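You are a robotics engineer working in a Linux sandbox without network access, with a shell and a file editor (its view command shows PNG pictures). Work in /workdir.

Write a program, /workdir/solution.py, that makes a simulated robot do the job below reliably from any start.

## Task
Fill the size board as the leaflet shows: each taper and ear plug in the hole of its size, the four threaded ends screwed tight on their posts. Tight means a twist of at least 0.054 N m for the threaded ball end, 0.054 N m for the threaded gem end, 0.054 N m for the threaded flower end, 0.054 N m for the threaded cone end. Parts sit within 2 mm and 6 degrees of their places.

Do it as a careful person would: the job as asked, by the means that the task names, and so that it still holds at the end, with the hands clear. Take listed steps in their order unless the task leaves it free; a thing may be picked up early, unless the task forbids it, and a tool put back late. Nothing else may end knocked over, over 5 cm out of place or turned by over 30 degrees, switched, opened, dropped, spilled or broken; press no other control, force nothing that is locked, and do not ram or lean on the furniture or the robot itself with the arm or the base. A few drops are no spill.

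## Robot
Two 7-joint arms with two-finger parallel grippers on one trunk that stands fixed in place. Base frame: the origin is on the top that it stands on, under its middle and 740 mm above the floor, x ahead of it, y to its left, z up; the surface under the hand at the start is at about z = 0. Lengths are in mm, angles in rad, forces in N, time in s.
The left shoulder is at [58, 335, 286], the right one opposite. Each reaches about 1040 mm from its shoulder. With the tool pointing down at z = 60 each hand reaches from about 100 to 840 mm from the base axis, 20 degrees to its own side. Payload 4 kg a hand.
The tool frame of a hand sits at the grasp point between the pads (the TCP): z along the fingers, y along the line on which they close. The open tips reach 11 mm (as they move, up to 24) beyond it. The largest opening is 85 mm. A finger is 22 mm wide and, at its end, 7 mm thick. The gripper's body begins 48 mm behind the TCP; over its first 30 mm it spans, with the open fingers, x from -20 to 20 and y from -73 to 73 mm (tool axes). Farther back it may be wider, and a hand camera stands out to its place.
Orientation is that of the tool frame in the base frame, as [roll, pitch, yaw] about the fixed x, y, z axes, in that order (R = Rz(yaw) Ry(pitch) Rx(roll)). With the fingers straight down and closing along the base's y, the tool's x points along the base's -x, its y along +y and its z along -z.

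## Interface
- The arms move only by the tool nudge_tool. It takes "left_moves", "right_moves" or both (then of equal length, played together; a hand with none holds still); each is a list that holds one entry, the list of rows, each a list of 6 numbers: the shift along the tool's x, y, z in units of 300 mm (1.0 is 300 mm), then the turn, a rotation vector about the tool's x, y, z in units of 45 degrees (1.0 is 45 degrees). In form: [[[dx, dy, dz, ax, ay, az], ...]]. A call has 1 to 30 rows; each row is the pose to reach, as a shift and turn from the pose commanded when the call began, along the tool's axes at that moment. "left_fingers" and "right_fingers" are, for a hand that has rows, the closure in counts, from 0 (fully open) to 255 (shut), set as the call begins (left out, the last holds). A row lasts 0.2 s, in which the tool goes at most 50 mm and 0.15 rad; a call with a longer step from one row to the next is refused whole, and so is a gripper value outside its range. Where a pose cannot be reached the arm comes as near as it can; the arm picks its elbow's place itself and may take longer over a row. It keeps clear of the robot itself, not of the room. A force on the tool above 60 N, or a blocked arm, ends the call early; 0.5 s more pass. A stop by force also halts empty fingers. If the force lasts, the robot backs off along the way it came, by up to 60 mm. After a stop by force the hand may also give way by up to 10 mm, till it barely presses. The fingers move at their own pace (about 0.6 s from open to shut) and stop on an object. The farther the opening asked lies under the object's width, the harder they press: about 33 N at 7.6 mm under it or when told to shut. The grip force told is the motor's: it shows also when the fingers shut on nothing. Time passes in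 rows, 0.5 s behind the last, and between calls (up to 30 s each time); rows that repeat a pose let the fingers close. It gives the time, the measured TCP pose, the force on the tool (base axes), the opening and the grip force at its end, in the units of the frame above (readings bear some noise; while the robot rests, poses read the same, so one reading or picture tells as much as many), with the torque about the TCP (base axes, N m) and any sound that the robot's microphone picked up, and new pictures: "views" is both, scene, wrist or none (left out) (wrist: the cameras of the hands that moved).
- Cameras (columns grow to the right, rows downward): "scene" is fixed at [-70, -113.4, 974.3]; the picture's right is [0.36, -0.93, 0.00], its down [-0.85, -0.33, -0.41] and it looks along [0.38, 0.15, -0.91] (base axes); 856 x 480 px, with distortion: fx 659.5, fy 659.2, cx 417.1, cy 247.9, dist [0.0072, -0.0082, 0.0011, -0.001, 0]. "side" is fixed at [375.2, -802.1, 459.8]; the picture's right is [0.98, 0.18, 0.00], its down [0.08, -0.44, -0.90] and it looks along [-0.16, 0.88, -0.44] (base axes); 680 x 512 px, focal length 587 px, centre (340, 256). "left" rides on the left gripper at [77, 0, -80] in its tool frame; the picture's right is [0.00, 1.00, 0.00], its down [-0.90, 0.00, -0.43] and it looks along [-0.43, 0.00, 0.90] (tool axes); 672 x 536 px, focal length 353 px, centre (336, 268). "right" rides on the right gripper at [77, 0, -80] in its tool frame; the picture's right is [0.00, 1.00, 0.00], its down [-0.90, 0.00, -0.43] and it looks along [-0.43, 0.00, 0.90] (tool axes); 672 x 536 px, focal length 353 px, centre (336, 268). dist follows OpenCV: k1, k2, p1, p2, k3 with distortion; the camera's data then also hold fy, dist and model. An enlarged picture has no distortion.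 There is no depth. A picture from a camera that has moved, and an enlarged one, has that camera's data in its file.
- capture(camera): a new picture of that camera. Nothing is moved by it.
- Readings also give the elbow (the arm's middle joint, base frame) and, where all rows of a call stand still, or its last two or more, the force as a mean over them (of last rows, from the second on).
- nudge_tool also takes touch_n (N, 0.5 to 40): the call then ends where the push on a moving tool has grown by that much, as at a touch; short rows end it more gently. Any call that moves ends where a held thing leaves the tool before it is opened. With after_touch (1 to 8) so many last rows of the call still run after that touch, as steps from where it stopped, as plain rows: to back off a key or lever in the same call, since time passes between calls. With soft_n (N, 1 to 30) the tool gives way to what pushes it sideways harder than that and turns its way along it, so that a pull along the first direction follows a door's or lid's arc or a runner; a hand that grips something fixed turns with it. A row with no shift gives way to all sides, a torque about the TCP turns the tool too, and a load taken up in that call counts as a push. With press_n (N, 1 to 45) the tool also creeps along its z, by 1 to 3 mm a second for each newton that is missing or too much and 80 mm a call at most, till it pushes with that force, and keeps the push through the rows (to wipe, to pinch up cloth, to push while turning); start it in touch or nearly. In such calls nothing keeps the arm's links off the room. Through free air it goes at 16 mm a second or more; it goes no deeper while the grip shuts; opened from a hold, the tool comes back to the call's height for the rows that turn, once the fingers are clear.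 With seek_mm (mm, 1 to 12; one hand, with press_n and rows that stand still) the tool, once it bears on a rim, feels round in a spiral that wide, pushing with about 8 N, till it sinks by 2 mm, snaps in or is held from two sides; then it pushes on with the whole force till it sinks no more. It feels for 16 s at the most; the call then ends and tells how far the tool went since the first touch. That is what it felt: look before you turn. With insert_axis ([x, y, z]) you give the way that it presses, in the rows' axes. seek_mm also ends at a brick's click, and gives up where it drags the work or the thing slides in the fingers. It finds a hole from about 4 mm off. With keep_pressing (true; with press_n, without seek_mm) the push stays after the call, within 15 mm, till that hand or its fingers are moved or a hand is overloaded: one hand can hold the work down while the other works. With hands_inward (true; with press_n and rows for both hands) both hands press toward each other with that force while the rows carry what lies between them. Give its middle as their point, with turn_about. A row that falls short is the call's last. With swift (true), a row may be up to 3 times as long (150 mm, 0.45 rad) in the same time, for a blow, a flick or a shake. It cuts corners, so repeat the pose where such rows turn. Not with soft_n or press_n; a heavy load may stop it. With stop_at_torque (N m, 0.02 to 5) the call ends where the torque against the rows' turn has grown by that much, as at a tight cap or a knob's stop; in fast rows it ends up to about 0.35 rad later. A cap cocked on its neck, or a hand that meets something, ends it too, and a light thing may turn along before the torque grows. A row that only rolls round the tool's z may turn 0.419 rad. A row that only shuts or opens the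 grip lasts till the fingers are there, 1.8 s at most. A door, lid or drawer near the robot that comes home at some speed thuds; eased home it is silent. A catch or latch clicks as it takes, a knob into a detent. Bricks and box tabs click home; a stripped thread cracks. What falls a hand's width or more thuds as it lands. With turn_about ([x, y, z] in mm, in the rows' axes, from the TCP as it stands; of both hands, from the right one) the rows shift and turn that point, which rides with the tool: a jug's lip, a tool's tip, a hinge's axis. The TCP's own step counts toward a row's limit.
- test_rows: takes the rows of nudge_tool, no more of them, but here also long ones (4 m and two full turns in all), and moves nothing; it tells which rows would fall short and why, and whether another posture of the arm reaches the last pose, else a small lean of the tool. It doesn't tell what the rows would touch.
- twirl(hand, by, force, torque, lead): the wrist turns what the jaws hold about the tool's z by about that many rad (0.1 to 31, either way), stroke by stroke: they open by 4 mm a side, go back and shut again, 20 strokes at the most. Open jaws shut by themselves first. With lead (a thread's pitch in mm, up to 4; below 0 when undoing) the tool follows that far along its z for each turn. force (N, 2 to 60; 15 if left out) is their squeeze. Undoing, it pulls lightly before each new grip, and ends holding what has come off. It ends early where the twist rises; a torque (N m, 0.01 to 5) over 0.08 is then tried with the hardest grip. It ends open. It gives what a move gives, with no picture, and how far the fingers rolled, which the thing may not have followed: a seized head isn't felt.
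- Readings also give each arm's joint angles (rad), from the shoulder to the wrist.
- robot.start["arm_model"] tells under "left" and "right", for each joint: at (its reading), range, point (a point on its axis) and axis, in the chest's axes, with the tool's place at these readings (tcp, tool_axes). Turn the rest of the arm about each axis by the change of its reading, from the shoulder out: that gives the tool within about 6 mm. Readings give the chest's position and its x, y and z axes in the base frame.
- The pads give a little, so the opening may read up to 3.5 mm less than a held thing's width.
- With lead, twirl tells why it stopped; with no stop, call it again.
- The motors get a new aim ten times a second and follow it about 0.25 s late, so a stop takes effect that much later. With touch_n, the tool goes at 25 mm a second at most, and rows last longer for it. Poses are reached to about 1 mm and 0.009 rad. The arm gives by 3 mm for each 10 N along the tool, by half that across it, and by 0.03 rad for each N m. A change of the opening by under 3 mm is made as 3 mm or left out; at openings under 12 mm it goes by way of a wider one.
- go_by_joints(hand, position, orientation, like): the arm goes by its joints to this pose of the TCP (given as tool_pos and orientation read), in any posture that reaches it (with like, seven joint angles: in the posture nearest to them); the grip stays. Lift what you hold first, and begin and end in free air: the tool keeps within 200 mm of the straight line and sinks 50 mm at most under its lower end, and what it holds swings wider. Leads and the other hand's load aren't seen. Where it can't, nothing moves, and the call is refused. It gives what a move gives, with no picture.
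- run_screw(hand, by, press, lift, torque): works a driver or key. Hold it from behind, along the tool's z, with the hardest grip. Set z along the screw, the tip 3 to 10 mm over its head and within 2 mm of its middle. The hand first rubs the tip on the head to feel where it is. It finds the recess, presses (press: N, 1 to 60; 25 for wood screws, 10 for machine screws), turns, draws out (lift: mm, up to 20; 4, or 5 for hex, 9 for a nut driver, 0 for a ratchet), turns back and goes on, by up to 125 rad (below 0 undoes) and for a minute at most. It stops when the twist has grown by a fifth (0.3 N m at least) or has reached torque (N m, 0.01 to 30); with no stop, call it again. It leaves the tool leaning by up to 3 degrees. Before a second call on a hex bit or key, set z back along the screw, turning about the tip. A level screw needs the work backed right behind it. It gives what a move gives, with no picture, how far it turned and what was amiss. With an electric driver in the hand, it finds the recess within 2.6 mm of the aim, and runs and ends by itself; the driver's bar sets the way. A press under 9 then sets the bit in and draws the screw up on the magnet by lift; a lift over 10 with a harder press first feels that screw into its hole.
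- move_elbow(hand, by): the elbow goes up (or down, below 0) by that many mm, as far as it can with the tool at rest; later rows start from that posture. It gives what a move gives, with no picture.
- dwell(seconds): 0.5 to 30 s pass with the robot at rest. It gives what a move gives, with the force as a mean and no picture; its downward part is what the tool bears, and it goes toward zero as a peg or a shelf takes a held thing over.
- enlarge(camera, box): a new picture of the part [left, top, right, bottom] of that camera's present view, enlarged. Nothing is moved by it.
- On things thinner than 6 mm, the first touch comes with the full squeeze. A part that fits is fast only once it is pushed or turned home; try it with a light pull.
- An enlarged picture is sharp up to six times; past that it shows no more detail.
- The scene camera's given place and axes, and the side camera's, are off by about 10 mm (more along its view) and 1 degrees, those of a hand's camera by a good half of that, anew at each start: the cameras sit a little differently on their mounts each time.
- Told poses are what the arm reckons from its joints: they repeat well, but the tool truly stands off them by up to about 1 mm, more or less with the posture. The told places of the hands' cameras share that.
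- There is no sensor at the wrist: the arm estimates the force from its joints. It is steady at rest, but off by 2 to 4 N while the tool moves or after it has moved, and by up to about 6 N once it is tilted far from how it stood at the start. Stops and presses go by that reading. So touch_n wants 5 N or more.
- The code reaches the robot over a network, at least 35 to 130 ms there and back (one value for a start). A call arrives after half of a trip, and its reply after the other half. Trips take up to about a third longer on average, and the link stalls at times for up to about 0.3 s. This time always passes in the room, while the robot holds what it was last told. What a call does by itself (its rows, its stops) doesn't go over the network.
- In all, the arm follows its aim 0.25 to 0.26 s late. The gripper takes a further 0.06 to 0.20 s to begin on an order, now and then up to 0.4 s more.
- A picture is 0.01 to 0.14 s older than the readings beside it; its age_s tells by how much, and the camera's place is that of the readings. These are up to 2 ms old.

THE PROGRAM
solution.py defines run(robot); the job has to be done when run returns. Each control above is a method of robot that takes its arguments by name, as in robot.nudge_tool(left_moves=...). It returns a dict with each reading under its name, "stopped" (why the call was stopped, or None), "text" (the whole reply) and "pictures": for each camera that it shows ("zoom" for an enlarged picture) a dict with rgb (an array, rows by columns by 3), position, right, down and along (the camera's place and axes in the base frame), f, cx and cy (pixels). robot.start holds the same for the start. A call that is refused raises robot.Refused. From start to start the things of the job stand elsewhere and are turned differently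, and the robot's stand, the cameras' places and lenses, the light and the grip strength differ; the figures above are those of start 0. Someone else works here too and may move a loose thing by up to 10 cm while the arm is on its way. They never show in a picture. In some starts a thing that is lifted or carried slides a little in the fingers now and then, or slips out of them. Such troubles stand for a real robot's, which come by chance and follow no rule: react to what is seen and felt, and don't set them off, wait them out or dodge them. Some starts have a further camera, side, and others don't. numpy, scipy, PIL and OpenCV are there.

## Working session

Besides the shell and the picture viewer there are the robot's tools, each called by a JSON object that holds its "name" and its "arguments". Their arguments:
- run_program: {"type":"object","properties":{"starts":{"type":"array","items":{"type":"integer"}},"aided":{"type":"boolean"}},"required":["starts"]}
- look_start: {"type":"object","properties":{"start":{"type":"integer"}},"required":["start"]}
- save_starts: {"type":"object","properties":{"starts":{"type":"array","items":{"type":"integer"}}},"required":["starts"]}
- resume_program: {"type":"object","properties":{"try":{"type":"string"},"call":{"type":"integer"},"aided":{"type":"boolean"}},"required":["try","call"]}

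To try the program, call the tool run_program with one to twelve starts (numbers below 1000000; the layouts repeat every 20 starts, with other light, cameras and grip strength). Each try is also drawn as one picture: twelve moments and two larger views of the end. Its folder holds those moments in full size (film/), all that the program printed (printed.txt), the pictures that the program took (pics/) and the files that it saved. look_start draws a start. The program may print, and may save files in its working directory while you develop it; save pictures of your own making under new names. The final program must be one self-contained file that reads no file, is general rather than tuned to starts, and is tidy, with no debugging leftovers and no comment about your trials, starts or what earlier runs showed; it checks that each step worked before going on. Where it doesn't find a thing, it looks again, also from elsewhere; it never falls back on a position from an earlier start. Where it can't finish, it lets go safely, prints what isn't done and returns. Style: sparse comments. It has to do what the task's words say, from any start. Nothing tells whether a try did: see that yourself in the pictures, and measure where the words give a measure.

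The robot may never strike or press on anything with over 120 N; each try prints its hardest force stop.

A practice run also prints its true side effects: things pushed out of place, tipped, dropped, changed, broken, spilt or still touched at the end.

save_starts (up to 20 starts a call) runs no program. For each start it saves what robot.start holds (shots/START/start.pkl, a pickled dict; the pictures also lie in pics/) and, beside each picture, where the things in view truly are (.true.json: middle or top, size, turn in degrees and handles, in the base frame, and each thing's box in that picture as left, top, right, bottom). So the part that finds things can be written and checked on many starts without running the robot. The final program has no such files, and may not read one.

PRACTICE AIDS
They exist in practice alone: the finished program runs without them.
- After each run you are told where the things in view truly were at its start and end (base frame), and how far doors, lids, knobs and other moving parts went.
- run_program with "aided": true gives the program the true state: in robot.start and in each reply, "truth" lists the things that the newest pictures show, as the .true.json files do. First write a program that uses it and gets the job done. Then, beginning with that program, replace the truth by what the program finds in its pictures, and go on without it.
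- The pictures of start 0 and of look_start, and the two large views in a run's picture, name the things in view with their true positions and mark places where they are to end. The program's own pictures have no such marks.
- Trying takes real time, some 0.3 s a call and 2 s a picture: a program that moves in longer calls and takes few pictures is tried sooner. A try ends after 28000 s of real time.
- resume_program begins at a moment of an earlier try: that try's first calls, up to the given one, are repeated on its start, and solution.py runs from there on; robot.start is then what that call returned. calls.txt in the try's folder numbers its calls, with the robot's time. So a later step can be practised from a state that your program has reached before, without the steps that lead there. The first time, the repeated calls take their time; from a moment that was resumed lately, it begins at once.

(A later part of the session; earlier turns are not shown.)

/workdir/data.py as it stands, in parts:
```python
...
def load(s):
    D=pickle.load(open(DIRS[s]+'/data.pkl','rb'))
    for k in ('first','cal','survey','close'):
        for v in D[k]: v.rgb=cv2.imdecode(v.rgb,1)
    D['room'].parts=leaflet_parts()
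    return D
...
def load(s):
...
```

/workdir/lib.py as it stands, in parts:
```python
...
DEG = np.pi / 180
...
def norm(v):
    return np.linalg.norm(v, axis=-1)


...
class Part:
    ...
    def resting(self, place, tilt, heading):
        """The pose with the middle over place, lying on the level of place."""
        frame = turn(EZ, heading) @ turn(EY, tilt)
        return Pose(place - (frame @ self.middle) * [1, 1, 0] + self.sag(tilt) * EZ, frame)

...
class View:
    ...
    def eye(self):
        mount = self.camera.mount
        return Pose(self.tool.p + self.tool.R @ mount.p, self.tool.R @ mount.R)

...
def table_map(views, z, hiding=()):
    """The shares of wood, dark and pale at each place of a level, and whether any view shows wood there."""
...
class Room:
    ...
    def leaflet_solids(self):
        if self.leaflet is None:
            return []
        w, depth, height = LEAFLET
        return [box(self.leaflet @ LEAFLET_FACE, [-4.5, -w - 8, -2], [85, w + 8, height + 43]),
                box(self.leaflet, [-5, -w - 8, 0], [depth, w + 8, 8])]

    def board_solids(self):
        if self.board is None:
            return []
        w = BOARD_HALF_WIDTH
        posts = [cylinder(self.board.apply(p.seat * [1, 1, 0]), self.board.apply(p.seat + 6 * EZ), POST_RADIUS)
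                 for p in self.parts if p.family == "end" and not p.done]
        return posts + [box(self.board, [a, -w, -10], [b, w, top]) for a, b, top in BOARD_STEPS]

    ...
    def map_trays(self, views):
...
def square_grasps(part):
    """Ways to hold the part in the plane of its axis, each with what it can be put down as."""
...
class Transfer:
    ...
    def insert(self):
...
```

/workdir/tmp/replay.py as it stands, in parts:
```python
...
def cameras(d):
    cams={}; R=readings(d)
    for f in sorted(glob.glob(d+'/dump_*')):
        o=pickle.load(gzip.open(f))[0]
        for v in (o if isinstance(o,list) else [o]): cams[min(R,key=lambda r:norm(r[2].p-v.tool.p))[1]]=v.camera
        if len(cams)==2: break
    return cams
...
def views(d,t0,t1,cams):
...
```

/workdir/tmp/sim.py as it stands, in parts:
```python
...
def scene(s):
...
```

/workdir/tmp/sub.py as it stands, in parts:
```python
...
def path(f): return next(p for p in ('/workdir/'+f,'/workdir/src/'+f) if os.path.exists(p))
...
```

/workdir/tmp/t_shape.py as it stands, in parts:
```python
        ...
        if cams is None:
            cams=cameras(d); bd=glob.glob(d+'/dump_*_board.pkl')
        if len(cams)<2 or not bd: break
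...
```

{"name": "run_program", "arguments": {"starts": [4001,4026,4047,4070,4093,4114,4137,4158]}}

```text
start 4001: the program ran to its end; ended at 3528 s after 1476 calls; force stops 0; side effects: none; picture: runs/032_start4001/film.png
truly, at the start (base frame, mm): stretching taper middle [371.0, 211.0, 37.0], turned -91.0 degrees; stone ear plug middle [198.0, -276.0, 7.0], turned -90.0 degrees; stretching taper middle [420.0, 232.0, 38.0], turned -91.0 degrees; stone ear plug middle [162.0, -300.0, 10.0], turned 168.0 degrees; stretching taper middle [370.0, 166.0, 40.0], turned -91.0 degrees; stone ear plug middle [131.0, -248.0, 10.0], turned -43.0 degrees; stretching taper middle [417.0, 142.0, 41.0], turned -91.0 degrees; stone ear plug middle [163.0, -171.0, 10.0], turned -82.0 degrees; stretching taper middle [230.0, 241.0, 39.0], turned -7.0 degrees; stone ear plug middle [180.0, -55.0, 10.0], turned -57.0 degrees; threaded ball end middle [395.0, -305.0, 7.0], turned 30.0 degrees; threaded gem end middle [410.0, -236.0, 8.0], turned 102.0 degrees; threaded flower end middle [145.0, -134.0, 7.0], turned -171.0 degrees; threaded cone end middle [360.0, -465.0, 6.0], turned 176.0 degrees; pompom keyring middle [649.0, -410.0, 309.0], turned -94.0 degrees; pompom keyring middle [649.0, -500.0, 309.0], turned -89.0 degrees
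truly, at the end (base frame, mm): stretching taper middle [356.0, 4.0, 47.0], turned -27.0 degrees; stone ear plug middle [309.0, 5.0, 24.0], turned 49.0 degrees; stretching taper middle [356.0, -38.0, 48.0], turned -165.0 degrees; stone ear plug middle [309.0, -37.0, 24.0], turned -22.0 degrees; stretching taper middle [356.0, -80.0, 50.0], turned -161.0 degrees; stone ear plug middle [309.0, -80.0, 24.0], turned 101.0 degrees; stretching taper middle [356.0, -122.0, 51.0], turned -95.0 degrees; stone ear plug middle [308.0, -122.0, 24.0], turned -20.0 degrees; stretching taper middle [356.0, -164.0, 53.0], turned -50.0 degrees; stone ear plug middle [308.0, -164.0, 24.0], turned 14.0 degrees; threaded ball end middle [250.0, -4.0, 37.0], turned 50.0 degrees; threaded gem end middle [250.0, -54.0, 34.0], turned 126.0 degrees; threaded flower end middle [250.0, -105.0, 33.0], turned -155.0 degrees; threaded cone end middle [250.0, -154.0, 37.0], turned -17.0 degrees; pompom keyring middle [649.0, -500.0, 309.0], turned -89.0 degrees; suede tassel middle [649.0, 430.0, 305.0], turned -96.0 degrees
DROP 16 mm taper [ 342. -107.  109.]
Setback with the 16 mm taper: dropped for practice.
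Setback with the 16 mm taper: it was elsewhere.
Setback with the 12 mm ear plug: stopped (left hand): the held thing left the tool; the commanded pose is now the measured one.
Setback with the 12 mm ear plug: it was elsewhere.
Setback with the 12 mm ear plug: stopped (left hand): the held thing left the tool; the commanded pose is now the measured one.
Setback with the 18 mm ear plug: stopped (left hand): the held thing left the tool; the commanded pose is now the measured one.
Setback with the 18 mm ear plug: it was elsewhere.
DROP threaded ball end [227. 154. 110.]
Setback with the threaded ball end: dropped for practice.
Setback with the threaded ball end: it was elsewhere.
DROP threaded cone end [ 275. -175.  110.]
Setback with the threaded cone end: dropped for practice.
END real 1855 cpu 189

start 4026: the program ran to its end; ended at 5039 s after 2053 calls; force stops 0; side effects: none; picture: runs/032_start4026/film.png
truly, at the start (base frame, mm): stretching taper middle [251.0, 157.0, 37.0], turned -107.0 degrees; stone ear plug middle [119.0, -266.0, 10.0], turned 158.0 degrees; stretching taper middle [303.0, 164.0, 38.0], turned -107.0 degrees; stone ear plug middle [124.0, -200.0, 10.0], turned 103.0 degrees; stretching taper middle [237.0, 114.0, 40.0], turned -107.0 degrees; stone ear plug middle [30.0, -412.0, 10.0], turned 2.0 degrees; stretching taper middle [276.0, 78.0, 41.0], turned -107.0 degrees; stone ear plug middle [416.0, -465.0, 10.0], turned -69.0 degrees; stretching taper middle [175.0, 32.0, 39.0], turned 2.0 degrees; stone ear plug middle [389.0, 51.0, 10.0], turned 110.0 degrees; threaded ball end middle [307.0, -475.0, 7.0], turned 57.0 degrees; threaded gem end middle [181.0, -375.0, 8.0], turned -58.0 degrees; threaded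 flower end middle [503.0, -397.0, 7.0], turned 180.0 degrees; threaded cone end middle [109.0, -497.0, 6.0], turned -56.0 degrees; pompom keyring middle [649.0, -460.0, 309.0], turned -94.0 degrees; suede tassel middle [649.0, 200.0, 305.0], turned -86.0 degrees
truly, at the end (base frame, mm): stretching taper middle [356.0, -46.0, 47.0], turned -64.0 degrees; stone ear plug middle [309.0, -47.0, 24.0], turned -71.0 degrees; stretching taper middle [356.0, -89.0, 48.0], turned -149.0 degrees; stone ear plug middle [309.0, -89.0, 24.0], turned -120.0 degrees; stretching taper middle [356.0, -130.0, 50.0], turned -145.0 degrees; stone ear plug middle [309.0, -131.0, 24.0], turned 52.0 degrees; stretching taper middle [356.0, -172.0, 51.0], turned 97.0 degrees; stone ear plug middle [308.0, -172.0, 24.0], turned 68.0 degrees; stretching taper middle [356.0, -215.0, 53.0], turned -40.0 degrees; stone ear plug middle [309.0, -215.0, 24.0], turned 81.0 degrees; threaded ball end middle [250.0, -56.0, 37.0], turned 143.0 degrees; threaded gem end middle [250.0, -106.0, 34.0], turned 67.0 degrees; threaded flower end middle [249.0, -155.0, 33.0], turned 22.0 degrees; threaded cone end middle [250.0, -206.0, 37.0], turned -5.0 degrees; pompom keyring middle [649.0, -460.0, 309.0], turned -94.0 degrees; pompom keyring middle [649.0, -550.0, 309.0], turned -89.0 degrees
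DROP 18 mm taper [248.  63. 111.]
Setback with the 18 mm taper: dropped for practice.
Setback with the 18 mm taper: it was elsewhere.
Setback with the 12 mm ear plug: the 12 mm ear plug isn't where it was.
Setback with the 12 mm ear plug: it was elsewhere.
DROP 14 mm ear plug [332. -67. 111.]
Setback with the 14 mm ear plug: dropped for practice.
Setback with the 14 mm ear plug: the fingers didn't get hold of the 14 mm ear plug.
Setback with the 14 mm ear plug: the fingers didn't get hold of the 14 mm ear plug.
Setback with the 14 mm ear plug: the fingers didn't get hold of the 14 mm ear plug.
Setback with the 14 mm ear plug: the fingers didn't get hold of the 14 mm ear plug.
Setback with the 14 mm ear plug: the fingers didn't get hold of the 14 mm ear plug.
Setback with the 16 mm ear plug: stopped in row 3 (right hand): the force on the tool changed by as much as was asked; the commanded pose now lies on the row's line, as far along as the tool got.
Setback with the 16 mm ear plug: it was elsewhere.
Setback with the 16 mm ear plug: it was elsewhere.
DROP 16 mm ear plug [ 311. -145.  111.]
Setback with the 16 mm ear plug: dropped for practice.
REFUSED it found no way there; nothing moved
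REFUSED it found no way there; nothing moved
DROP 20 mm ear plug [402.  75. 110.]
Setback with the 20 mm ear plug: dropped for practice.
Setback with the 20 mm ear plug: it was elsewhere.
DROP threaded flower end [ 254. -164.  110.]
Setback with the threaded flower end: dropped for practice.
Setback with the threaded flower end: it was elsewhere.
DROP threaded cone end [ 132. -118.  110.]
Setback with the threaded cone end: dropped for practice.
Setback with the threaded cone end: it was elsewhere.
REFUSED it found no way there; nothing moved
END real 2707 cpu 300

start 4047: the program ran to its end; ended at 3177 s after 1258 calls; force stops 0; side effects: none; picture: runs/032_start4047/film.png
truly, at the start (base frame, mm): stretching taper middle [201.0, 367.0, 37.0], turned -112.0 degrees; stone ear plug middle [80.0, -35.0, 10.0], turned -165.0 degrees; stretching taper middle [254.0, 370.0, 38.0], turned -112.0 degrees; stone ear plug middle [361.0, -230.0, 10.0], turned -105.0 degrees; stretching taper middle [184.0, 325.0, 40.0], turned -112.0 degrees; stone ear plug middle [166.0, -278.0, 10.0], turned 65.0 degrees; stretching taper middle [220.0, 286.0, 41.0], turned -112.0 degrees; stone ear plug middle [222.0, -292.0, 10.0], turned -145.0 degrees; stretching taper middle [322.0, 307.0, 39.0], turned -23.0 degrees; stone ear plug middle [390.0, -171.0, 10.0], turned -110.0 degrees; threaded ball end middle [299.0, -219.0, 16.0], turned 13.0 degrees; threaded gem end middle [115.0, 70.0, 8.0], turned -29.0 degrees; threaded flower end middle [34.0, -97.0, 7.0], turned 0.0 degrees; threaded cone end middle [108.0, -187.0, 6.0], turned -174.0 degrees; suede tassel middle [599.0, 400.0, 305.0], turned -86.0 degrees; pompom keyring middle [599.0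, -260.0, 309.0], turned -94.0 degrees
truly, at the end (base frame, mm): stretching taper middle [306.0, 154.0, 47.0], turned 174.0 degrees; stone ear plug middle [259.0, 154.0, 24.0], turned 124.0 degrees; stretching taper middle [306.0, 112.0, 48.0], turned -103.0 degrees; stone ear plug middle [259.0, 112.0, 24.0], turned 90.0 degrees; stretching taper middle [306.0, 70.0, 50.0], turned -146.0 degrees; stone ear plug middle [259.0, 70.0, 24.0], turned -147.0 degrees; stretching taper middle [306.0, 28.0, 51.0], turned -139.0 degrees; stone ear plug middle [259.0, 28.0, 24.0], turned -27.0 degrees; stretching taper middle [306.0, -15.0, 53.0], turned -90.0 degrees; stone ear plug middle [259.0, -14.0, 24.0], turned -37.0 degrees; threaded ball end middle [200.0, 145.0, 37.0], turned 14.0 degrees; threaded gem end middle [200.0, 95.0, 34.0], turned -99.0 degrees; threaded flower end middle [199.0, 44.0, 33.0], turned 143.0 degrees; threaded cone end middle [200.0, -5.0, 37.0], turned -150.0 degrees; pompom keyring middle [599.0, -440.0, 309.0], turned -84.0 degrees; suede tassel middle [599.0, 490.0, 305.0], turned -91.0 degrees
DROP 20 mm taper [330. 329. 110.]
Setback with the 20 mm taper: dropped for practice.
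Setback with the 20 mm taper: it was elsewhere.
DROP 16 mm ear plug [253.  69. 110.]
Setback with the 16 mm ear plug: dropped for practice.
Setback with the 16 mm ear plug: it was elsewhere.
DROP 20 mm ear plug [268. -18. 110.]
Setback with the 20 mm ear plug: dropped for practice.
Setback with the 20 mm ear plug: it was elsewhere.
END real 1737 cpu 158

start 4070: the program ran to its end; ended at 3120 s after 1326 calls; force stops 0; side effects: none; picture: runs/032_start4070/film.png
truly, at the start (base frame, mm): stretching taper middle [350.0, 340.0, 37.0], turned -127.0 degrees; stone ear plug middle [419.0, -87.0, 10.0], turned -106.0 degrees; stretching taper middle [402.0, 329.0, 38.0], turned -127.0 degrees; stone ear plug middle [276.0, -323.0, 10.0], turned 2.0 degrees; stretching taper middle [323.0, 304.0, 40.0], turned -127.0 degrees; stone ear plug middle [91.0, -150.0, 10.0], turned 57.0 degrees; stretching taper middle [348.0, 257.0, 41.0], turned -127.0 degrees; stone ear plug middle [141.0, -38.0, 10.0], turned 119.0 degrees; stretching taper middle [199.0, 171.0, 39.0], turned -106.0 degrees; stone ear plug middle [425.0, -137.0, 10.0], turned 175.0 degrees; threaded ball end middle [76.0, -66.0, 7.0], turned 103.0 degrees; threaded gem end middle [431.0, 10.0, 8.0], turned -42.0 degrees; threaded flower end middle [398.0, -213.0, 7.0], turned -136.0 degrees; threaded cone end middle [187.0, -110.0, 5.0], turned 62.0 degrees; pompom keyring middle [649.0, -260.0, 309.0], turned -94.0 degrees; pompom keyring middle [649.0, -350.0, 309.0], turned -89.0 degrees
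truly, at the end (base frame, mm): stretching taper middle [357.0, 154.0, 47.0], turned 145.0 degrees; stone ear plug middle [309.0, 154.0, 24.0], turned -16.0 degrees; stretching taper middle [356.0, 112.0, 48.0], turned -143.0 degrees; stone ear plug middle [309.0, 112.0, 24.0], turned -118.0 degrees; stretching taper middle [356.0, 70.0, 50.0], turned -153.0 degrees; stone ear plug middle [309.0, 70.0, 24.0], turned -140.0 degrees; stretching taper middle [356.0, 28.0, 51.0], turned 169.0 degrees; stone ear plug middle [309.0, 28.0, 24.0], turned -151.0 degrees; stretching taper middle [356.0, -14.0, 53.0], turned 171.0 degrees; stone ear plug middle [309.0, -14.0, 24.0], turned 2.0 degrees; threaded ball end middle [250.0, 145.0, 37.0], turned -65.0 degrees; threaded gem end middle [250.0, 95.0, 34.0], turned -65.0 degrees; threaded flower end middle [251.0, 45.0, 33.0], turned -99.0 degrees; threaded cone end middle [250.0, -5.0, 37.0], turned 40.0 degrees; pompom keyring middle [649.0, -440.0, 309.0], turned -84.0 degrees; pompom keyring middle [649.0, -350.0, 309.0], turned -89.0 degrees
DROP 14 mm ear plug [ 294. -348.  109.]
Setback with the 14 mm ear plug: dropped for practice.
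Setback with the 14 mm ear plug: it was elsewhere.
Setback with the 16 mm ear plug: stopped (left hand): the held thing left the tool; the commanded pose is now the measured one.
Setback with the 16 mm ear plug: it was elsewhere.
DROP 18 mm ear plug [145. -38. 111.]
Setback with the 18 mm ear plug: dropped for practice.
Setback with the 18 mm ear plug: it was elsewhere.
DROP threaded cone end [ 121. -115.  110.]
Setback with the threaded cone end: dropped for practice.
Setback with the threaded cone end: it was elsewhere.
END real 1810 cpu 172

start 4093: the program ran to its end; ended at 2886 s after 1151 calls; force stops 0; side effects: none; picture: runs/032_start4093/film.png
truly, at the start (base frame, mm): stretching taper middle [238.0, 335.0, 37.0], turned -92.0 degrees; stone ear plug middle [77.0, 29.0, 10.0], turned -119.0 degrees; stretching taper middle [286.0, 356.0, 38.0], turned -92.0 degrees; stone ear plug middle [407.0, -152.0, 10.0], turned -78.0 degrees; stretching taper middle [236.0, 290.0, 40.0], turned -92.0 degrees; stone ear plug middle [198.0, -58.0, 10.0], turned -159.0 degrees; stretching taper middle [284.0, 266.0, 41.0], turned -92.0 degrees; stone ear plug middle [122.0, 36.0, 10.0], turned -170.0 degrees; stretching taper middle [417.0, -13.0, 39.0], turned -6.0 degrees; stone ear plug middle [357.0, -239.0, 19.0], turned -37.0 degrees; threaded ball end middle [157.0, -120.0, 7.0], turned 37.0 degrees; threaded gem end middle [181.0, -206.0, 8.0], turned -21.0 degrees; threaded flower end middle [189.0, 37.0, 7.0], turned 124.0 degrees; threaded cone end middle [175.0, -13.0, 6.0], turned 43.0 degrees; suede tassel middle [649.0, 400.0, 305.0], turned -86.0 degrees; suede tassel middle [649.0, 490.0, 305.0], turned -91.0 degrees
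truly, at the end (base frame, mm): stretching taper middle [356.0, 154.0, 47.0], turned 114.0 degrees; stone ear plug middle [309.0, 154.0, 24.0], turned -101.0 degrees; stretching taper middle [356.0, 112.0, 48.0], turned -127.0 degrees; stone ear plug middle [309.0, 112.0, 24.0], turned 99.0 degrees; stretching taper middle [356.0, 70.0, 50.0], turned -127.0 degrees; stone ear plug middle [309.0, 70.0, 24.0], turned -90.0 degrees; stretching taper middle [356.0, 28.0, 51.0], turned -107.0 degrees; stone ear plug middle [309.0, 28.0, 24.0], turned 47.0 degrees; stretching taper middle [356.0, -14.0, 53.0], turned -42.0 degrees; stone ear plug middle [309.0, -14.0, 24.0], turned -31.0 degrees; threaded ball end middle [250.0, 145.0, 37.0], turned 25.0 degrees; threaded gem end middle [250.0, 95.0, 34.0], turned 64.0 degrees; threaded flower end middle [250.0, 44.0, 33.0], turned -166.0 degrees; threaded cone end middle [250.0, -5.0, 37.0], turned -129.0 degrees; pompom keyring middle [649.0, -440.0, 309.0], turned -84.0 degrees; suede tassel middle [649.0, 490.0, 305.0], turned -91.0 degrees
DROP 20 mm ear plug [286.   7. 111.]
Setback with the 20 mm ear plug: dropped for practice.
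Setback with the 20 mm ear plug: it was elsewhere.
REFUSED it found no way there; nothing moved
REFUSED it found no way there; nothing moved
Setback with the 20 mm ear plug: it was elsewhere.
DROP threaded ball end [120. 144. 110.]
Setback with the threaded ball end: dropped for practice.
Setback with the threaded ball end: it was elsewhere.
REFUSED it found no way there; nothing moved
END real 1607 cpu 143

start 4114: the program ran to its end; ended at 2638 s after 1116 calls; force stops 0; side effects: none; picture: runs/032_start4114/film.png
truly, at the start (base frame, mm): stretching taper middle [268.0, 239.0, 37.0], turned -92.0 degrees; stone ear plug middle [229.0, -328.0, 19.0], turned 90.0 degrees; stretching taper middle [317.0, 260.0, 38.0], turned -92.0 degrees; stone ear plug middle [198.0, -235.0, 8.0], turned -90.0 degrees; stretching taper middle [267.0, 194.0, 40.0], turned -92.0 degrees; stone ear plug middle [432.0, -70.0, 10.0], turned -24.0 degrees; stretching taper middle [314.0, 170.0, 41.0], turned -92.0 degrees; stone ear plug middle [303.0, -392.0, 10.0], turned 105.0 degrees; stretching taper middle [146.0, 14.0, 39.0], turned -165.0 degrees; stone ear plug middle [48.0, -168.0, 10.0], turned 153.0 degrees; threaded ball end middle [135.0, -147.0, 7.0], turned 176.0 degrees; threaded gem end middle [201.0, -186.0, 7.0], turned -74.0 degrees; threaded flower end middle [243.0, -252.0, 16.0], turned -64.0 degrees; threaded cone end middle [139.0, -335.0, 6.0], turned 131.0 degrees; pompom keyring middle [649.0, -360.0, 309.0], turned -94.0 degrees; pompom keyring middle [649.0, -450.0, 309.0], turned -89.0 degrees
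truly, at the end (base frame, mm): stretching taper middle [356.0, 54.0, 47.0], turned 117.0 degrees; stone ear plug middle [309.0, 54.0, 24.0], turned 35.0 degrees; stretching taper middle [356.0, 12.0, 48.0], turned -107.0 degrees; stone ear plug middle [309.0, 12.0, 24.0], turned 74.0 degrees; stretching taper middle [356.0, -30.0, 50.0], turned -139.0 degrees; stone ear plug middle [309.0, -30.0, 24.0], turned 132.0 degrees; stretching taper middle [356.0, -72.0, 51.0], turned -106.0 degrees; stone ear plug middle [309.0, -72.0, 24.0], turned -68.0 degrees; stretching taper middle [356.0, -114.0, 53.0], turned 159.0 degrees; stone ear plug middle [309.0, -114.0, 24.0], turned -24.0 degrees; threaded ball end middle [250.0, 45.0, 37.0], turned -76.0 degrees; threaded gem end middle [250.0, -5.0, 34.0], turned 171.0 degrees; threaded flower end middle [251.0, -54.0, 33.0], turned -51.0 degrees; threaded cone end middle [250.0, -105.0, 37.0], turned -173.0 degrees; pompom keyring middle [649.0, -540.0, 309.0], turned -84.0 degrees; pompom keyring middle [649.0, -450.0, 309.0], turned -89.0 degrees
Setback with the 16 mm ear plug: the 16 mm ear plug isn't where it was.
Setback with the 16 mm ear plug: it was elsewhere.
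DROP 20 mm ear plug [318. -97. 110.]
Setback with the 20 mm ear plug: dropped for practice.
DROP threaded gem end [ 121. -141.  110.]
Setback with the threaded gem end: dropped for practice.
Setback with the threaded gem end: it was elsewhere.
END real 1443 cpu 114

start 4137: the program ran to its end; ended at 3671 s after 1475 calls; force stops 0; side effects: none; picture: runs/032_start4137/film.png
truly, at the start (base frame, mm): stretching taper middle [295.0, 163.0, 37.0], turned -103.0 degrees; stone ear plug middle [175.0, -75.0, 10.0], turned 160.0 degrees; stretching taper middle [346.0, 175.0, 38.0], turned -103.0 degrees; stone ear plug middle [90.0, -149.0, 10.0], turned 142.0 degrees; stretching taper middle [285.0, 119.0, 40.0], turned -103.0 degrees; stone ear plug middle [462.0, -304.0, 10.0], turned -36.0 degrees; stretching taper middle [327.0, 87.0, 41.0], turned -103.0 degrees; stone ear plug middle [446.0, -148.0, 10.0], turned -116.0 degrees; stretching taper middle [177.0, 183.0, 39.0], turned 114.0 degrees; stone ear plug middle [308.0, -446.0, 10.0], turned -98.0 degrees; threaded ball end middle [169.0, -366.0, 7.0], turned -137.0 degrees; threaded gem end middle [165.0, -306.0, 8.0], turned -95.0 degrees; threaded flower end middle [364.0, -337.0, 16.0], turned -46.0 degrees; threaded cone end middle [360.0, -279.0, 16.0], turned 74.0 degrees; pompom keyring middle [649.0, -500.0, 309.0], turned -89.0 degrees; pompom keyring middle [649.0, -410.0, 309.0], turned -94.0 degrees
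truly, at the end (base frame, mm): stretching taper middle [356.0, 3.0, 47.0], turned -147.0 degrees; stone ear plug middle [309.0, 3.0, 24.0], turned -175.0 degrees; stretching taper middle [356.0, -38.0, 48.0], turned -150.0 degrees; stone ear plug middle [309.0, -39.0, 24.0], turned -173.0 degrees; stretching taper middle [356.0, -80.0, 50.0], turned -161.0 degrees; stone ear plug middle [309.0, -80.0, 24.0], turned -130.0 degrees; stretching taper middle [356.0, -122.0, 51.0], turned -160.0 degrees; stone ear plug middle [310.0, -122.0, 24.0], turned -170.0 degrees; stretching taper middle [356.0, -164.0, 53.0], turned 67.0 degrees; stone ear plug middle [309.0, -164.0, 24.0], turned 5.0 degrees; threaded ball end middle [250.0, -5.0, 37.0], turned -5.0 degrees; threaded gem end middle [250.0, -55.0, 34.0], turned -50.0 degrees; threaded flower end middle [250.0, -105.0, 33.0], turned 35.0 degrees; threaded cone end middle [250.0, -155.0, 37.0], turned 71.0 degrees; pompom keyring middle [649.0, -500.0, 309.0], turned -89.0 degrees; suede tassel middle [649.0, 340.0, 305.0], turned -91.0 degrees
DROP 16 mm ear plug [ 310. -106.  110.]
Setback with the 16 mm ear plug: dropped for practice.
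Setback with the 16 mm ear plug: it was elsewhere.
Setback with the 16 mm ear plug: it was elsewhere.
DROP 18 mm ear plug [ 286. -109.  110.]
Setback with the 18 mm ear plug: dropped for practice.
Setback with the 18 mm ear plug: it was elsewhere.
DROP 20 mm ear plug [ 331. -135.  110.]
Setback with the 20 mm ear plug: dropped for practice.
Setback with the 20 mm ear plug: it was elsewhere.
DROP threaded gem end [ 129. -150.  110.]
Setback with the threaded gem end: dropped for practice.
Setback with the threaded gem end: it was elsewhere.
DROP threaded cone end [ 245. -144.  110.]
Setback with the threaded cone end: dropped for practice.
END real 1976 cpu 199

start 4158: the program ran to its end; ended at 2907 s after 1217 calls; force stops 0; side effects: none; picture: runs/032_start4158/film.png
truly, at the start (base frame, mm): stretching taper middle [282.0, 369.0, 37.0], turned -86.0 degrees; stone ear plug middle [410.0, -166.0, 10.0], turned -170.0 degrees; stretching taper middle [328.0, 395.0, 38.0], turned -86.0 degrees; stone ear plug middle [155.0, 52.0, 10.0], turned 39.0 degrees; stretching taper middle [285.0, 324.0, 40.0], turned -86.0 degrees; stone ear plug middle [422.0, -89.0, 10.0], turned -112.0 degrees; stretching taper middle [334.0, 305.0, 41.0], turned -86.0 degrees; stone ear plug middle [131.0, -218.0, 10.0], turned 153.0 degrees; stretching taper middle [137.0, 293.0, 39.0], turned -102.0 degrees; stone ear plug middle [98.0, 49.0, 10.0], turned 166.0 degrees; threaded ball end middle [352.0, -290.0, 7.0], turned -179.0 degrees; threaded gem end middle [288.0, -278.0, 8.0], turned 60.0 degrees; threaded flower end middle [216.0, -285.0, 7.0], turned 90.0 degrees; threaded cone end middle [404.0, -263.0, 6.0], turned -85.0 degrees;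 suede tassel middle [649.0, 400.0, 305.0], turned -86.0 degrees; suede tassel middle [649.0, 490.0, 305.0], turned -91.0 degrees
truly, at the end (base frame, mm): stretching taper middle [356.0, 154.0, 47.0], turned -119.0 degrees; stone ear plug middle [309.0, 154.0, 24.0], turned -25.0 degrees; stretching taper middle [356.0, 112.0, 48.0], turned -155.0 degrees; stone ear plug middle [309.0, 112.0, 24.0], turned -35.0 degrees; stretching taper middle [356.0, 70.0, 50.0], turned -111.0 degrees; stone ear plug middle [309.0, 70.0, 24.0], turned 4.0 degrees; stretching taper middle [356.0, 28.0, 51.0], turned -166.0 degrees; stone ear plug middle [309.0, 28.0, 24.0], turned -85.0 degrees; stretching taper middle [356.0, -14.0, 53.0], turned -113.0 degrees; stone ear plug middle [309.0, -14.0, 24.0], turned -17.0 degrees; threaded ball end middle [250.0, 145.0, 37.0], turned -6.0 degrees; threaded gem end middle [250.0, 95.0, 34.0], turned 85.0 degrees; threaded flower end middle [249.0, 45.0, 33.0], turned 102.0 degrees; threaded cone end middle [250.0, -5.0, 37.0], turned 164.0 degrees; pompom keyring middle [649.0, -440.0, 309.0], turned -84.0 degrees; suede tassel middle [649.0, 490.0, 305.0], turned -91.0 degrees
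DROP 16 mm taper [372.  58. 110.]
Setback with the 16 mm taper: dropped for practice.
Setback with the 16 mm taper: it was elsewhere.
DROP 18 mm taper [379.  44. 110.]
Setback with the 18 mm taper: dropped for practice.
DROP 20 mm taper [328. -37. 110.]
Setback with the 20 mm taper: dropped for practice.
Setback with the 20 mm taper: it was elsewhere.
DROP 20 mm ear plug [331. -39. 110.]
Setback with the 20 mm ear plug: dropped for practice.
Setback with the 20 mm ear plug: it was elsewhere.
DROP threaded ball end [ 453. -395.  110.]
Setback with the threaded ball end: dropped for practice.
Setback with the threaded ball end: it was elsewhere.
END real 1709 cpu 177
```

```bash
cd /workdir; awk '/DROP 14 mm ear plug/,/DROP 16 mm ear plug/' runs/032_start4026/trace.txt | cut -c1-130 | grep -v -e "  board" -e "  held" -e dump| head -75; cat > tmp/t_rest.py <<'E'
import sys; sys.path.insert(0,'tmp')
from sim import *
sc=scene(3)
for k,part in enumerate(sc.room.parts):
    if part.family=='taper': continue
    for tilt in part.rests[1:]:
        part.pose,part.floor=part.resting(np.array([400.,300,0]),tilt,1.0),0; part.done=False; part.tries=0; part.failures=[]
        G=square_grasps(part); print(part.name,round(tilt/DEG),{g:round(min([x.price for x in G if x.goal==g],default=99),1) for g in ('standing','lying')},end=' | ')
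    print()
E
python3 tmp/t_rest.py
```

```text
DROP 14 mm ear plug [332. -67. 111.]
Setback with the 14 mm ear plug: dropped for practice.
PART 14 mm ear plug 1483
  seen 2 0.82 [312.9 -68.7  27.5] 86 20
  plan right aside angle 80 pitch 86 open 27 cost 38.2 [342. 132.  60.]
  near 0.77 [ 0.   0.1 -0. ]
  grip 22.1 22.4 [-0.5 -0.6  0.2]
  down [-0.3 -0.4  0.3] [ 0.6  0.1 -0.4]
PART 14 mm ear plug 1537
  seen 2 0.88 [339.7 140.1   7.5] 86 0
  plan left standing angle 56 pitch 20 open 30 cost 15.1 [231. 150.  60.]
  near 0.79 [ 0.4 -0.5  0. ]
  grip 30.0 16.0 [ 0.2 -3.2  6. ]
Setback with the 14 mm ear plug: the fingers didn't get hold of the 14 mm ear plug.
PART 14 mm ear plug 1588
  seen 2 0.88 [339.7 140.1   7.5] 86 0
  plan left standing angle 56 pitch 20 open 30 cost 19.5 [230. 144.  60.]
  near 0.86 [-0.5 -0.3  0. ]
  grip 30.0 16.0 [ 0.5 -2.7  6.1]
Setback with the 14 mm ear plug: the fingers didn't get hold of the 14 mm ear plug.
PART 14 mm ear plug 1625
  seen 2 0.87 [339.7 140.    7.5] 86 0
  plan left lying angle 91 pitch 86 open 30 cost 25.7 [389. 221.  57.]
  near 0.91 [0.1 0.1 0. ]
  grip 30.0 16.0 [0.2 0.4 7.5]
Setback with the 14 mm ear plug: the fingers didn't get hold of the 14 mm ear plug.
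PART 14 mm ear plug 1658
  seen 2 0.88 [339.8 140.    7.5] 86 0
  plan left standing angle 36 pitch 0 open 30 cost 28.0 [235. 141.  60.]
  near 0.88 [-0.1 -0.3  0. ]
  grip 30.0 16.0 [ 0.1 -3.5  5.8]
Setback with the 14 mm ear plug: the fingers didn't get hold of the 14 mm ear plug.
PART 14 mm ear plug 1702
  seen 2 0.87 [340.  140.    7.5] 86 0
  plan left lying angle 96 pitch 86 open 30 cost 31.2 [320. 150.  58.]
  near 0.93 [-0.6  0.   0. ]
  grip 30.0 16.0 [-0.1  1.4  6.3]
Setback with the 14 mm ear plug: the fingers didn't get hold of the 14 mm ear plug.
PART 14 mm ear plug 1744
  seen 2 0.88 [339.6 140.    7.5] 86 0
  plan left aside angle 86 pitch 86 open 35 cost 34.3 [336. 140.  57.]
  near 0.87 [0.2 0.1 0. ]
  grip 20.1 20.5 [-0.3 -0.3  0.1]
  down [ 0.3  0.  -0.2] [-1.2 -0.3  1.8]
PART 14 mm ear plug 1782
  seen 2 0.88 [340.1 140.1   7.5] 86 0
  plan left standing angle 56 pitch 20 open 30 cost 15.0 [340. 139.  60.]
  near 0.79 [ 0.1 -0.2  0. ]
  grip 15.8 16.0 [-0.4  0.3 -0. ]
  down [-0.  -0.4 -0.5] [-0.5  0.4  1.2]
PART 14 mm ear plug 1830
  seen 2 0.86 [339.8 150.   10. ] 0 0
  plan left board angle 0 pitch 0 open 30 cost 2.8 [309. -88. 134.]
  near 0.88 [-0.2  0.4  0. ]
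  grip 15.2 16.0 [-0.3  0.4 -0. ]
  touch [-0.2  0.3  0.3] [-0.9 -0.3  6.4]
  press [-0.1  0.2  0.3] [-1.3  0.1  8.5]
  check 14 mm ear plug 0.93 0.93
PART 16 mm ear plug 1885
  seen 2 0.74 [  29.9 -411.8   10. ] 0 0
  plan right standing angle 35 pitch 0 open 32 cost 16.6 [212. 150.  58.]
  near 0.93 [-0.1  0.5  0. ]
  grip 17.2 18.0 [ 0.3 -0.1  0.1]
Setback with the 16 mm ear plug: stopped in row 3 (right hand): the force on the tool changed by as much as was asked; the command
PART 16 mm ear plug 1951
Setback with the 16 mm ear plug: it was elsewhere.
PART 16 mm ear plug 2184
Setback with the 16 mm ear plug: it was elsewhere.
PART 16 mm ear plug 2456
  seen 2 0.88 [220.2 150.5  26. ] 0 16
  plan right board angle 0 pitch 0 open 32 cost 4.3 [ 310. -131.  134.]
  near 0.89 [ 0.3 -0.2  0. ]
  grip 18.2 18.0 [-0.1 -0.3  0. ]
DROP 16 mm ear plug [ 311. -145.  111.]
12 mm ear plug 86 {'standing': np.float64(2.0), 'lying': np.float64(-0.1)} | 12 mm ear plug 152 {'standing': 99, 'lying': np.float64(1.4)} | 12 mm ear plug 180 {'standing': 99, 'lying': np.float64(3.2)} | 
14 mm ear plug 86 {'standing': np.float64(1.7), 'lying': np.float64(-0.1)} | 14 mm ear plug 152 {'standing': 99, 'lying': np.float64(1.0)} | 14 mm ear plug 180 {'standing': 99, 'lying': np.float64(2.8)} | 
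16 mm ear plug 86 {'standing': np.float64(1.4), 'lying': np.float64(-0.2)} | 16 mm ear plug 152 {'standing': 99, 'lying': np.float64(0.6)} | 16 mm ear plug 180 {'standing': 99, 'lying': np.float64(2.3)} | 
18 mm ear plug 86 {'standing': np.float64(1.4), 'lying': np.float64(-0.2)} | 18 mm ear plug 152 {'standing': 99, 'lying': np.float64(0.6)} | 18 mm ear plug 180 {'standing': 99, 'lying': np.float64(2.3)} | 
20 mm ear plug 86 {'standing': np.float64(1.4), 'lying': np.float64(-0.2)} | 20 mm ear plug 152 {'standing': 99, 'lying': np.float64(0.5)} | 20 mm ear plug 180 {'standing': 99, 'lying': np.float64(2.3)} | 
threaded ball end 88 {'standing': np.float64(1.9), 'lying': np.float64(-0.1)} | 
threaded gem end 86 {'standing': np.float64(2.1), 'lying': np.float64(-0.1)} | threaded gem end 125 {'standing': np.float64(7.0), 'lying': np.float64(0.3)} | threaded gem end 180 {'standing': 99, 'lying': np.float64(3.4)} | 
threaded flower end 74 {'standing': np.float64(1.2), 'lying': np.float64(-0.2)} | threaded flower end 162 {'standing': 99, 'lying': np.float64(3.7)} | 
threaded cone end 89 {'standing': np.float64(3.1), 'lying': np.float64(-0.1)} | threaded cone end 114 {'standing': np.float64(6.7), 'lying': np.float64(0.2)} | 
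```

```bash
cd /workdir; cat > tmp/t_rack.py <<'E'
import sys,os; sys.path.insert(0,'tmp')
from replay import *
for d in sorted(sum([glob.glob('runs/'+a) for a in sys.argv[1:]],[])):
    seen=[]
    for f in sorted(glob.glob(d+'/dump_*_board.pkl')+glob.glob(d+'/dump_*_inspect.pkl')):
        o=pickle.load(gzip.open(f)); room=o[1] if 'board' in f else o[2]
        t=[None if p is None else (*p.p[:2].round().astype(int).tolist(),round(np.degrees(np.arctan2(p.R[1,0],p.R[0,0])))) for p in (room.rack,room.pad)]
        if not seen or any((a is None)!=(b is None) or a and (norm(np.subtract(a,b)[:2])>6) for a,b in zip(t,seen[-1][1])): seen.append((f.split('dump_')[1][:3],t))
    print(d[5:],*[f'{n}:{t}' for n,t in seen])
E
python3 tmp/t_rack.py '032_*' '029_*' '026_*'
```

```text
026_start1001
026_start1160 011:[(280, 235, -11), (230, -245, -7)]
026_start2008
026_start2014 003:[(292, 215, 0), (290, -265, 1)]
026_start2027 009:[(215, 338, -22), (225, -160, 2)]
026_start2035 009:[(302, 292, 11), (275, -178, -2)]
026_start2046 007:[(268, 128, -18), (290, -365, 1)]
026_start2057 012:[(312, 135, -13), (290, -315, -1)]
029_start3002 007:[(328, 215, -7), (295, -242, -4)]
029_start3023 006:[(355, 210, -27), (290, -265, 1)]
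029_start3044 002:[(248, 132, 10), (265, -312, 4)]
029_start3065 001:[(250, 340, 36), (302, -175, -4)]
029_start3089 003:[(290, 230, 10), (235, -190, -1)] 006:[(288, 230, 10), (235, -182, 0)] 018:[(290, 230, 9), (235, -190, -1)]
029_start3110 001:[(355, 305, -37), (298, -172, -1)]
029_start3131 002:[(238, 165, 15), (258, -355, -18)]
029_start3152 004:[(272, 188, 7), (278, -255, 4)]
032_start4001 003:[(395, 188, 0), (290, -315, 1)]
032_start4026 004:[(268, 130, -18), (290, -365, -1)] 012:[(-82, 470, 0), (290, -368, -1)] 013:[(688, 240, -90), (290, -368, -91)] 017:[(260, 135, -14), (290, -368, 1)]
032_start4047 005:[(215, 338, -22), (225, -160, -88)] 010:[(212, 332, -22), (222, -160, -88)] 013:[(218, 342, -22), (225, -160, -88)] 015:[(215, 335, -22), (225, -160, -88)]
032_start4070 007:[(355, 305, -37), (298, -172, -1)] 011:[(362, 318, -36), (298, -172, -1)] 014:[(358, 310, -37), (298, -175, -1)]
032_start4093 010:[(260, 312, 0), (290, -165, -2)]
032_start4114 009:[(292, 215, 0), (290, -265, 1)]
032_start4137 008:[(315, 135, -13), (290, -315, 1)]
032_start4158 003:[(308, 348, 4), (290, -165, 1)]
```

```bash
cd /workdir; grep -n -e "^PART" -e "dump" -e Setback runs/032_start4026/trace.txt | sed -n 8,42p | cut -c1-80 | tr '\n' ';'; cat > tmp/t_rack2.py <<'E'
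import sys,os; sys.path.insert(0,'tmp')
from replay import *
d=sys.argv[1]; cams=cameras(d); room=pickle.load(gzip.open(sorted(glob.glob(d+'/dump_*_board.pkl'))[0]))[1]
T=[float(l.split()[-1]) for l in open(d+'/trace.txt') if l.startswith('PART')]; T=[0]+T
ims=[]
for a,b in zip(T,T[1:]):
    if b-a<170: continue
    V=[v for v in views(d,a,b,cams) if 'zoom' in v.file and v.eye.p[2]>260]
    if len(V)<8: continue
    room.pad=room.rack=None
    w,dk,pl,_=table_map(V,16,room.leaflet_solids()+room.board_solids())
    room.map_trays(V); print(a,b,len(V),room.rack.p,room.pad.p)
    ims.append((np.dstack([w,pl,dk])*255).astype(np.uint8)[100:640,:380])
cv2.imwrite('tmp/o.png',np.hstack(ims[:4])[...,::-1])
E
python3 tmp/t_rack2.py runs/032_start4026
```

```text
55:Setback with the 18 mm taper: dropped for practice.;56:PART 18 mm taper 524;57:  dump 4 inspect;59:Setback with the 18 mm taper: it was elsewhere.;60:PART 18 mm taper 750;67:  dump 5 held;69:PART 18 mm taper 863;83:  dump 6 seat;84:PART 20 mm taper 924;98:  dump 7 seat;99:PART 12 mm ear plug 972;107:PART 12 mm ear plug 1052;111:  dump 8 near;112:Setback with the 12 mm ear plug: the 12 mm ear plug isn't where it was.;113:PART 12 mm ear plug 1098;114:  dump 9 inspect;116:Setback with the 12 mm ear plug: it was elsewhere.;117:PART 12 mm ear plug 1319;131:  dump 10 seat;132:PART 14 mm ear plug 1417;139:Setback with the 14 mm ear plug: dropped for practice.;140:PART 14 mm ear plug 1483;146:PART 14 mm ear plug 1537;151:Setback with the 14 mm ear plug: the fingers didn't get hold of the 14 mm ea;152:PART 14 mm ear plug 1588;157:Setback with the 14 mm ear plug: the fingers didn't get hold of the 14 mm ea;158:PART 14 mm ear plug 1625;163:Setback with the 14 mm ear plug: the fingers didn't get hold of the 14 mm ea;164:PART 14 mm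 ear plug 1658;169:Setback with the 14 mm ear plug: the fingers didn't get hold of the 14 mm ea;170:PART 14 mm ear plug 1702;175:Setback with the 14 mm ear plug: the fingers didn't get hold of the 14 mm ea;176:PART 14 mm ear plug 1744;182:PART 14 mm ear plug 1782;190:PART 14 mm ear plug 1830;0 274.0 11 [267.5 130.    0. ] [ 290. -365.    0.]
524.0 750.0 16 [267.5 132.5   0. ] [ 290.  -367.5    0. ]
1098.0 1319.0 16 [267.5 130.    0. ] [ 290.  -367.5    0. ]
1951.0 2184.0 16 [687.5 240.    0. ] [ 290.  -367.5    0. ]
2184.0 2456.0 17 [260. 135.   0.] [ 290. -365.    0.]
2886.0 3106.0 16 [257.5 132.5   0. ] [ 290. -365.    0.]
3788.0 3988.0 15 [260. 140.   0.] [ 290.  -367.5    0. ]
4502.0 4738.0 16 [260.  137.5   0. ] [ 290.  -367.5    0. ]
```

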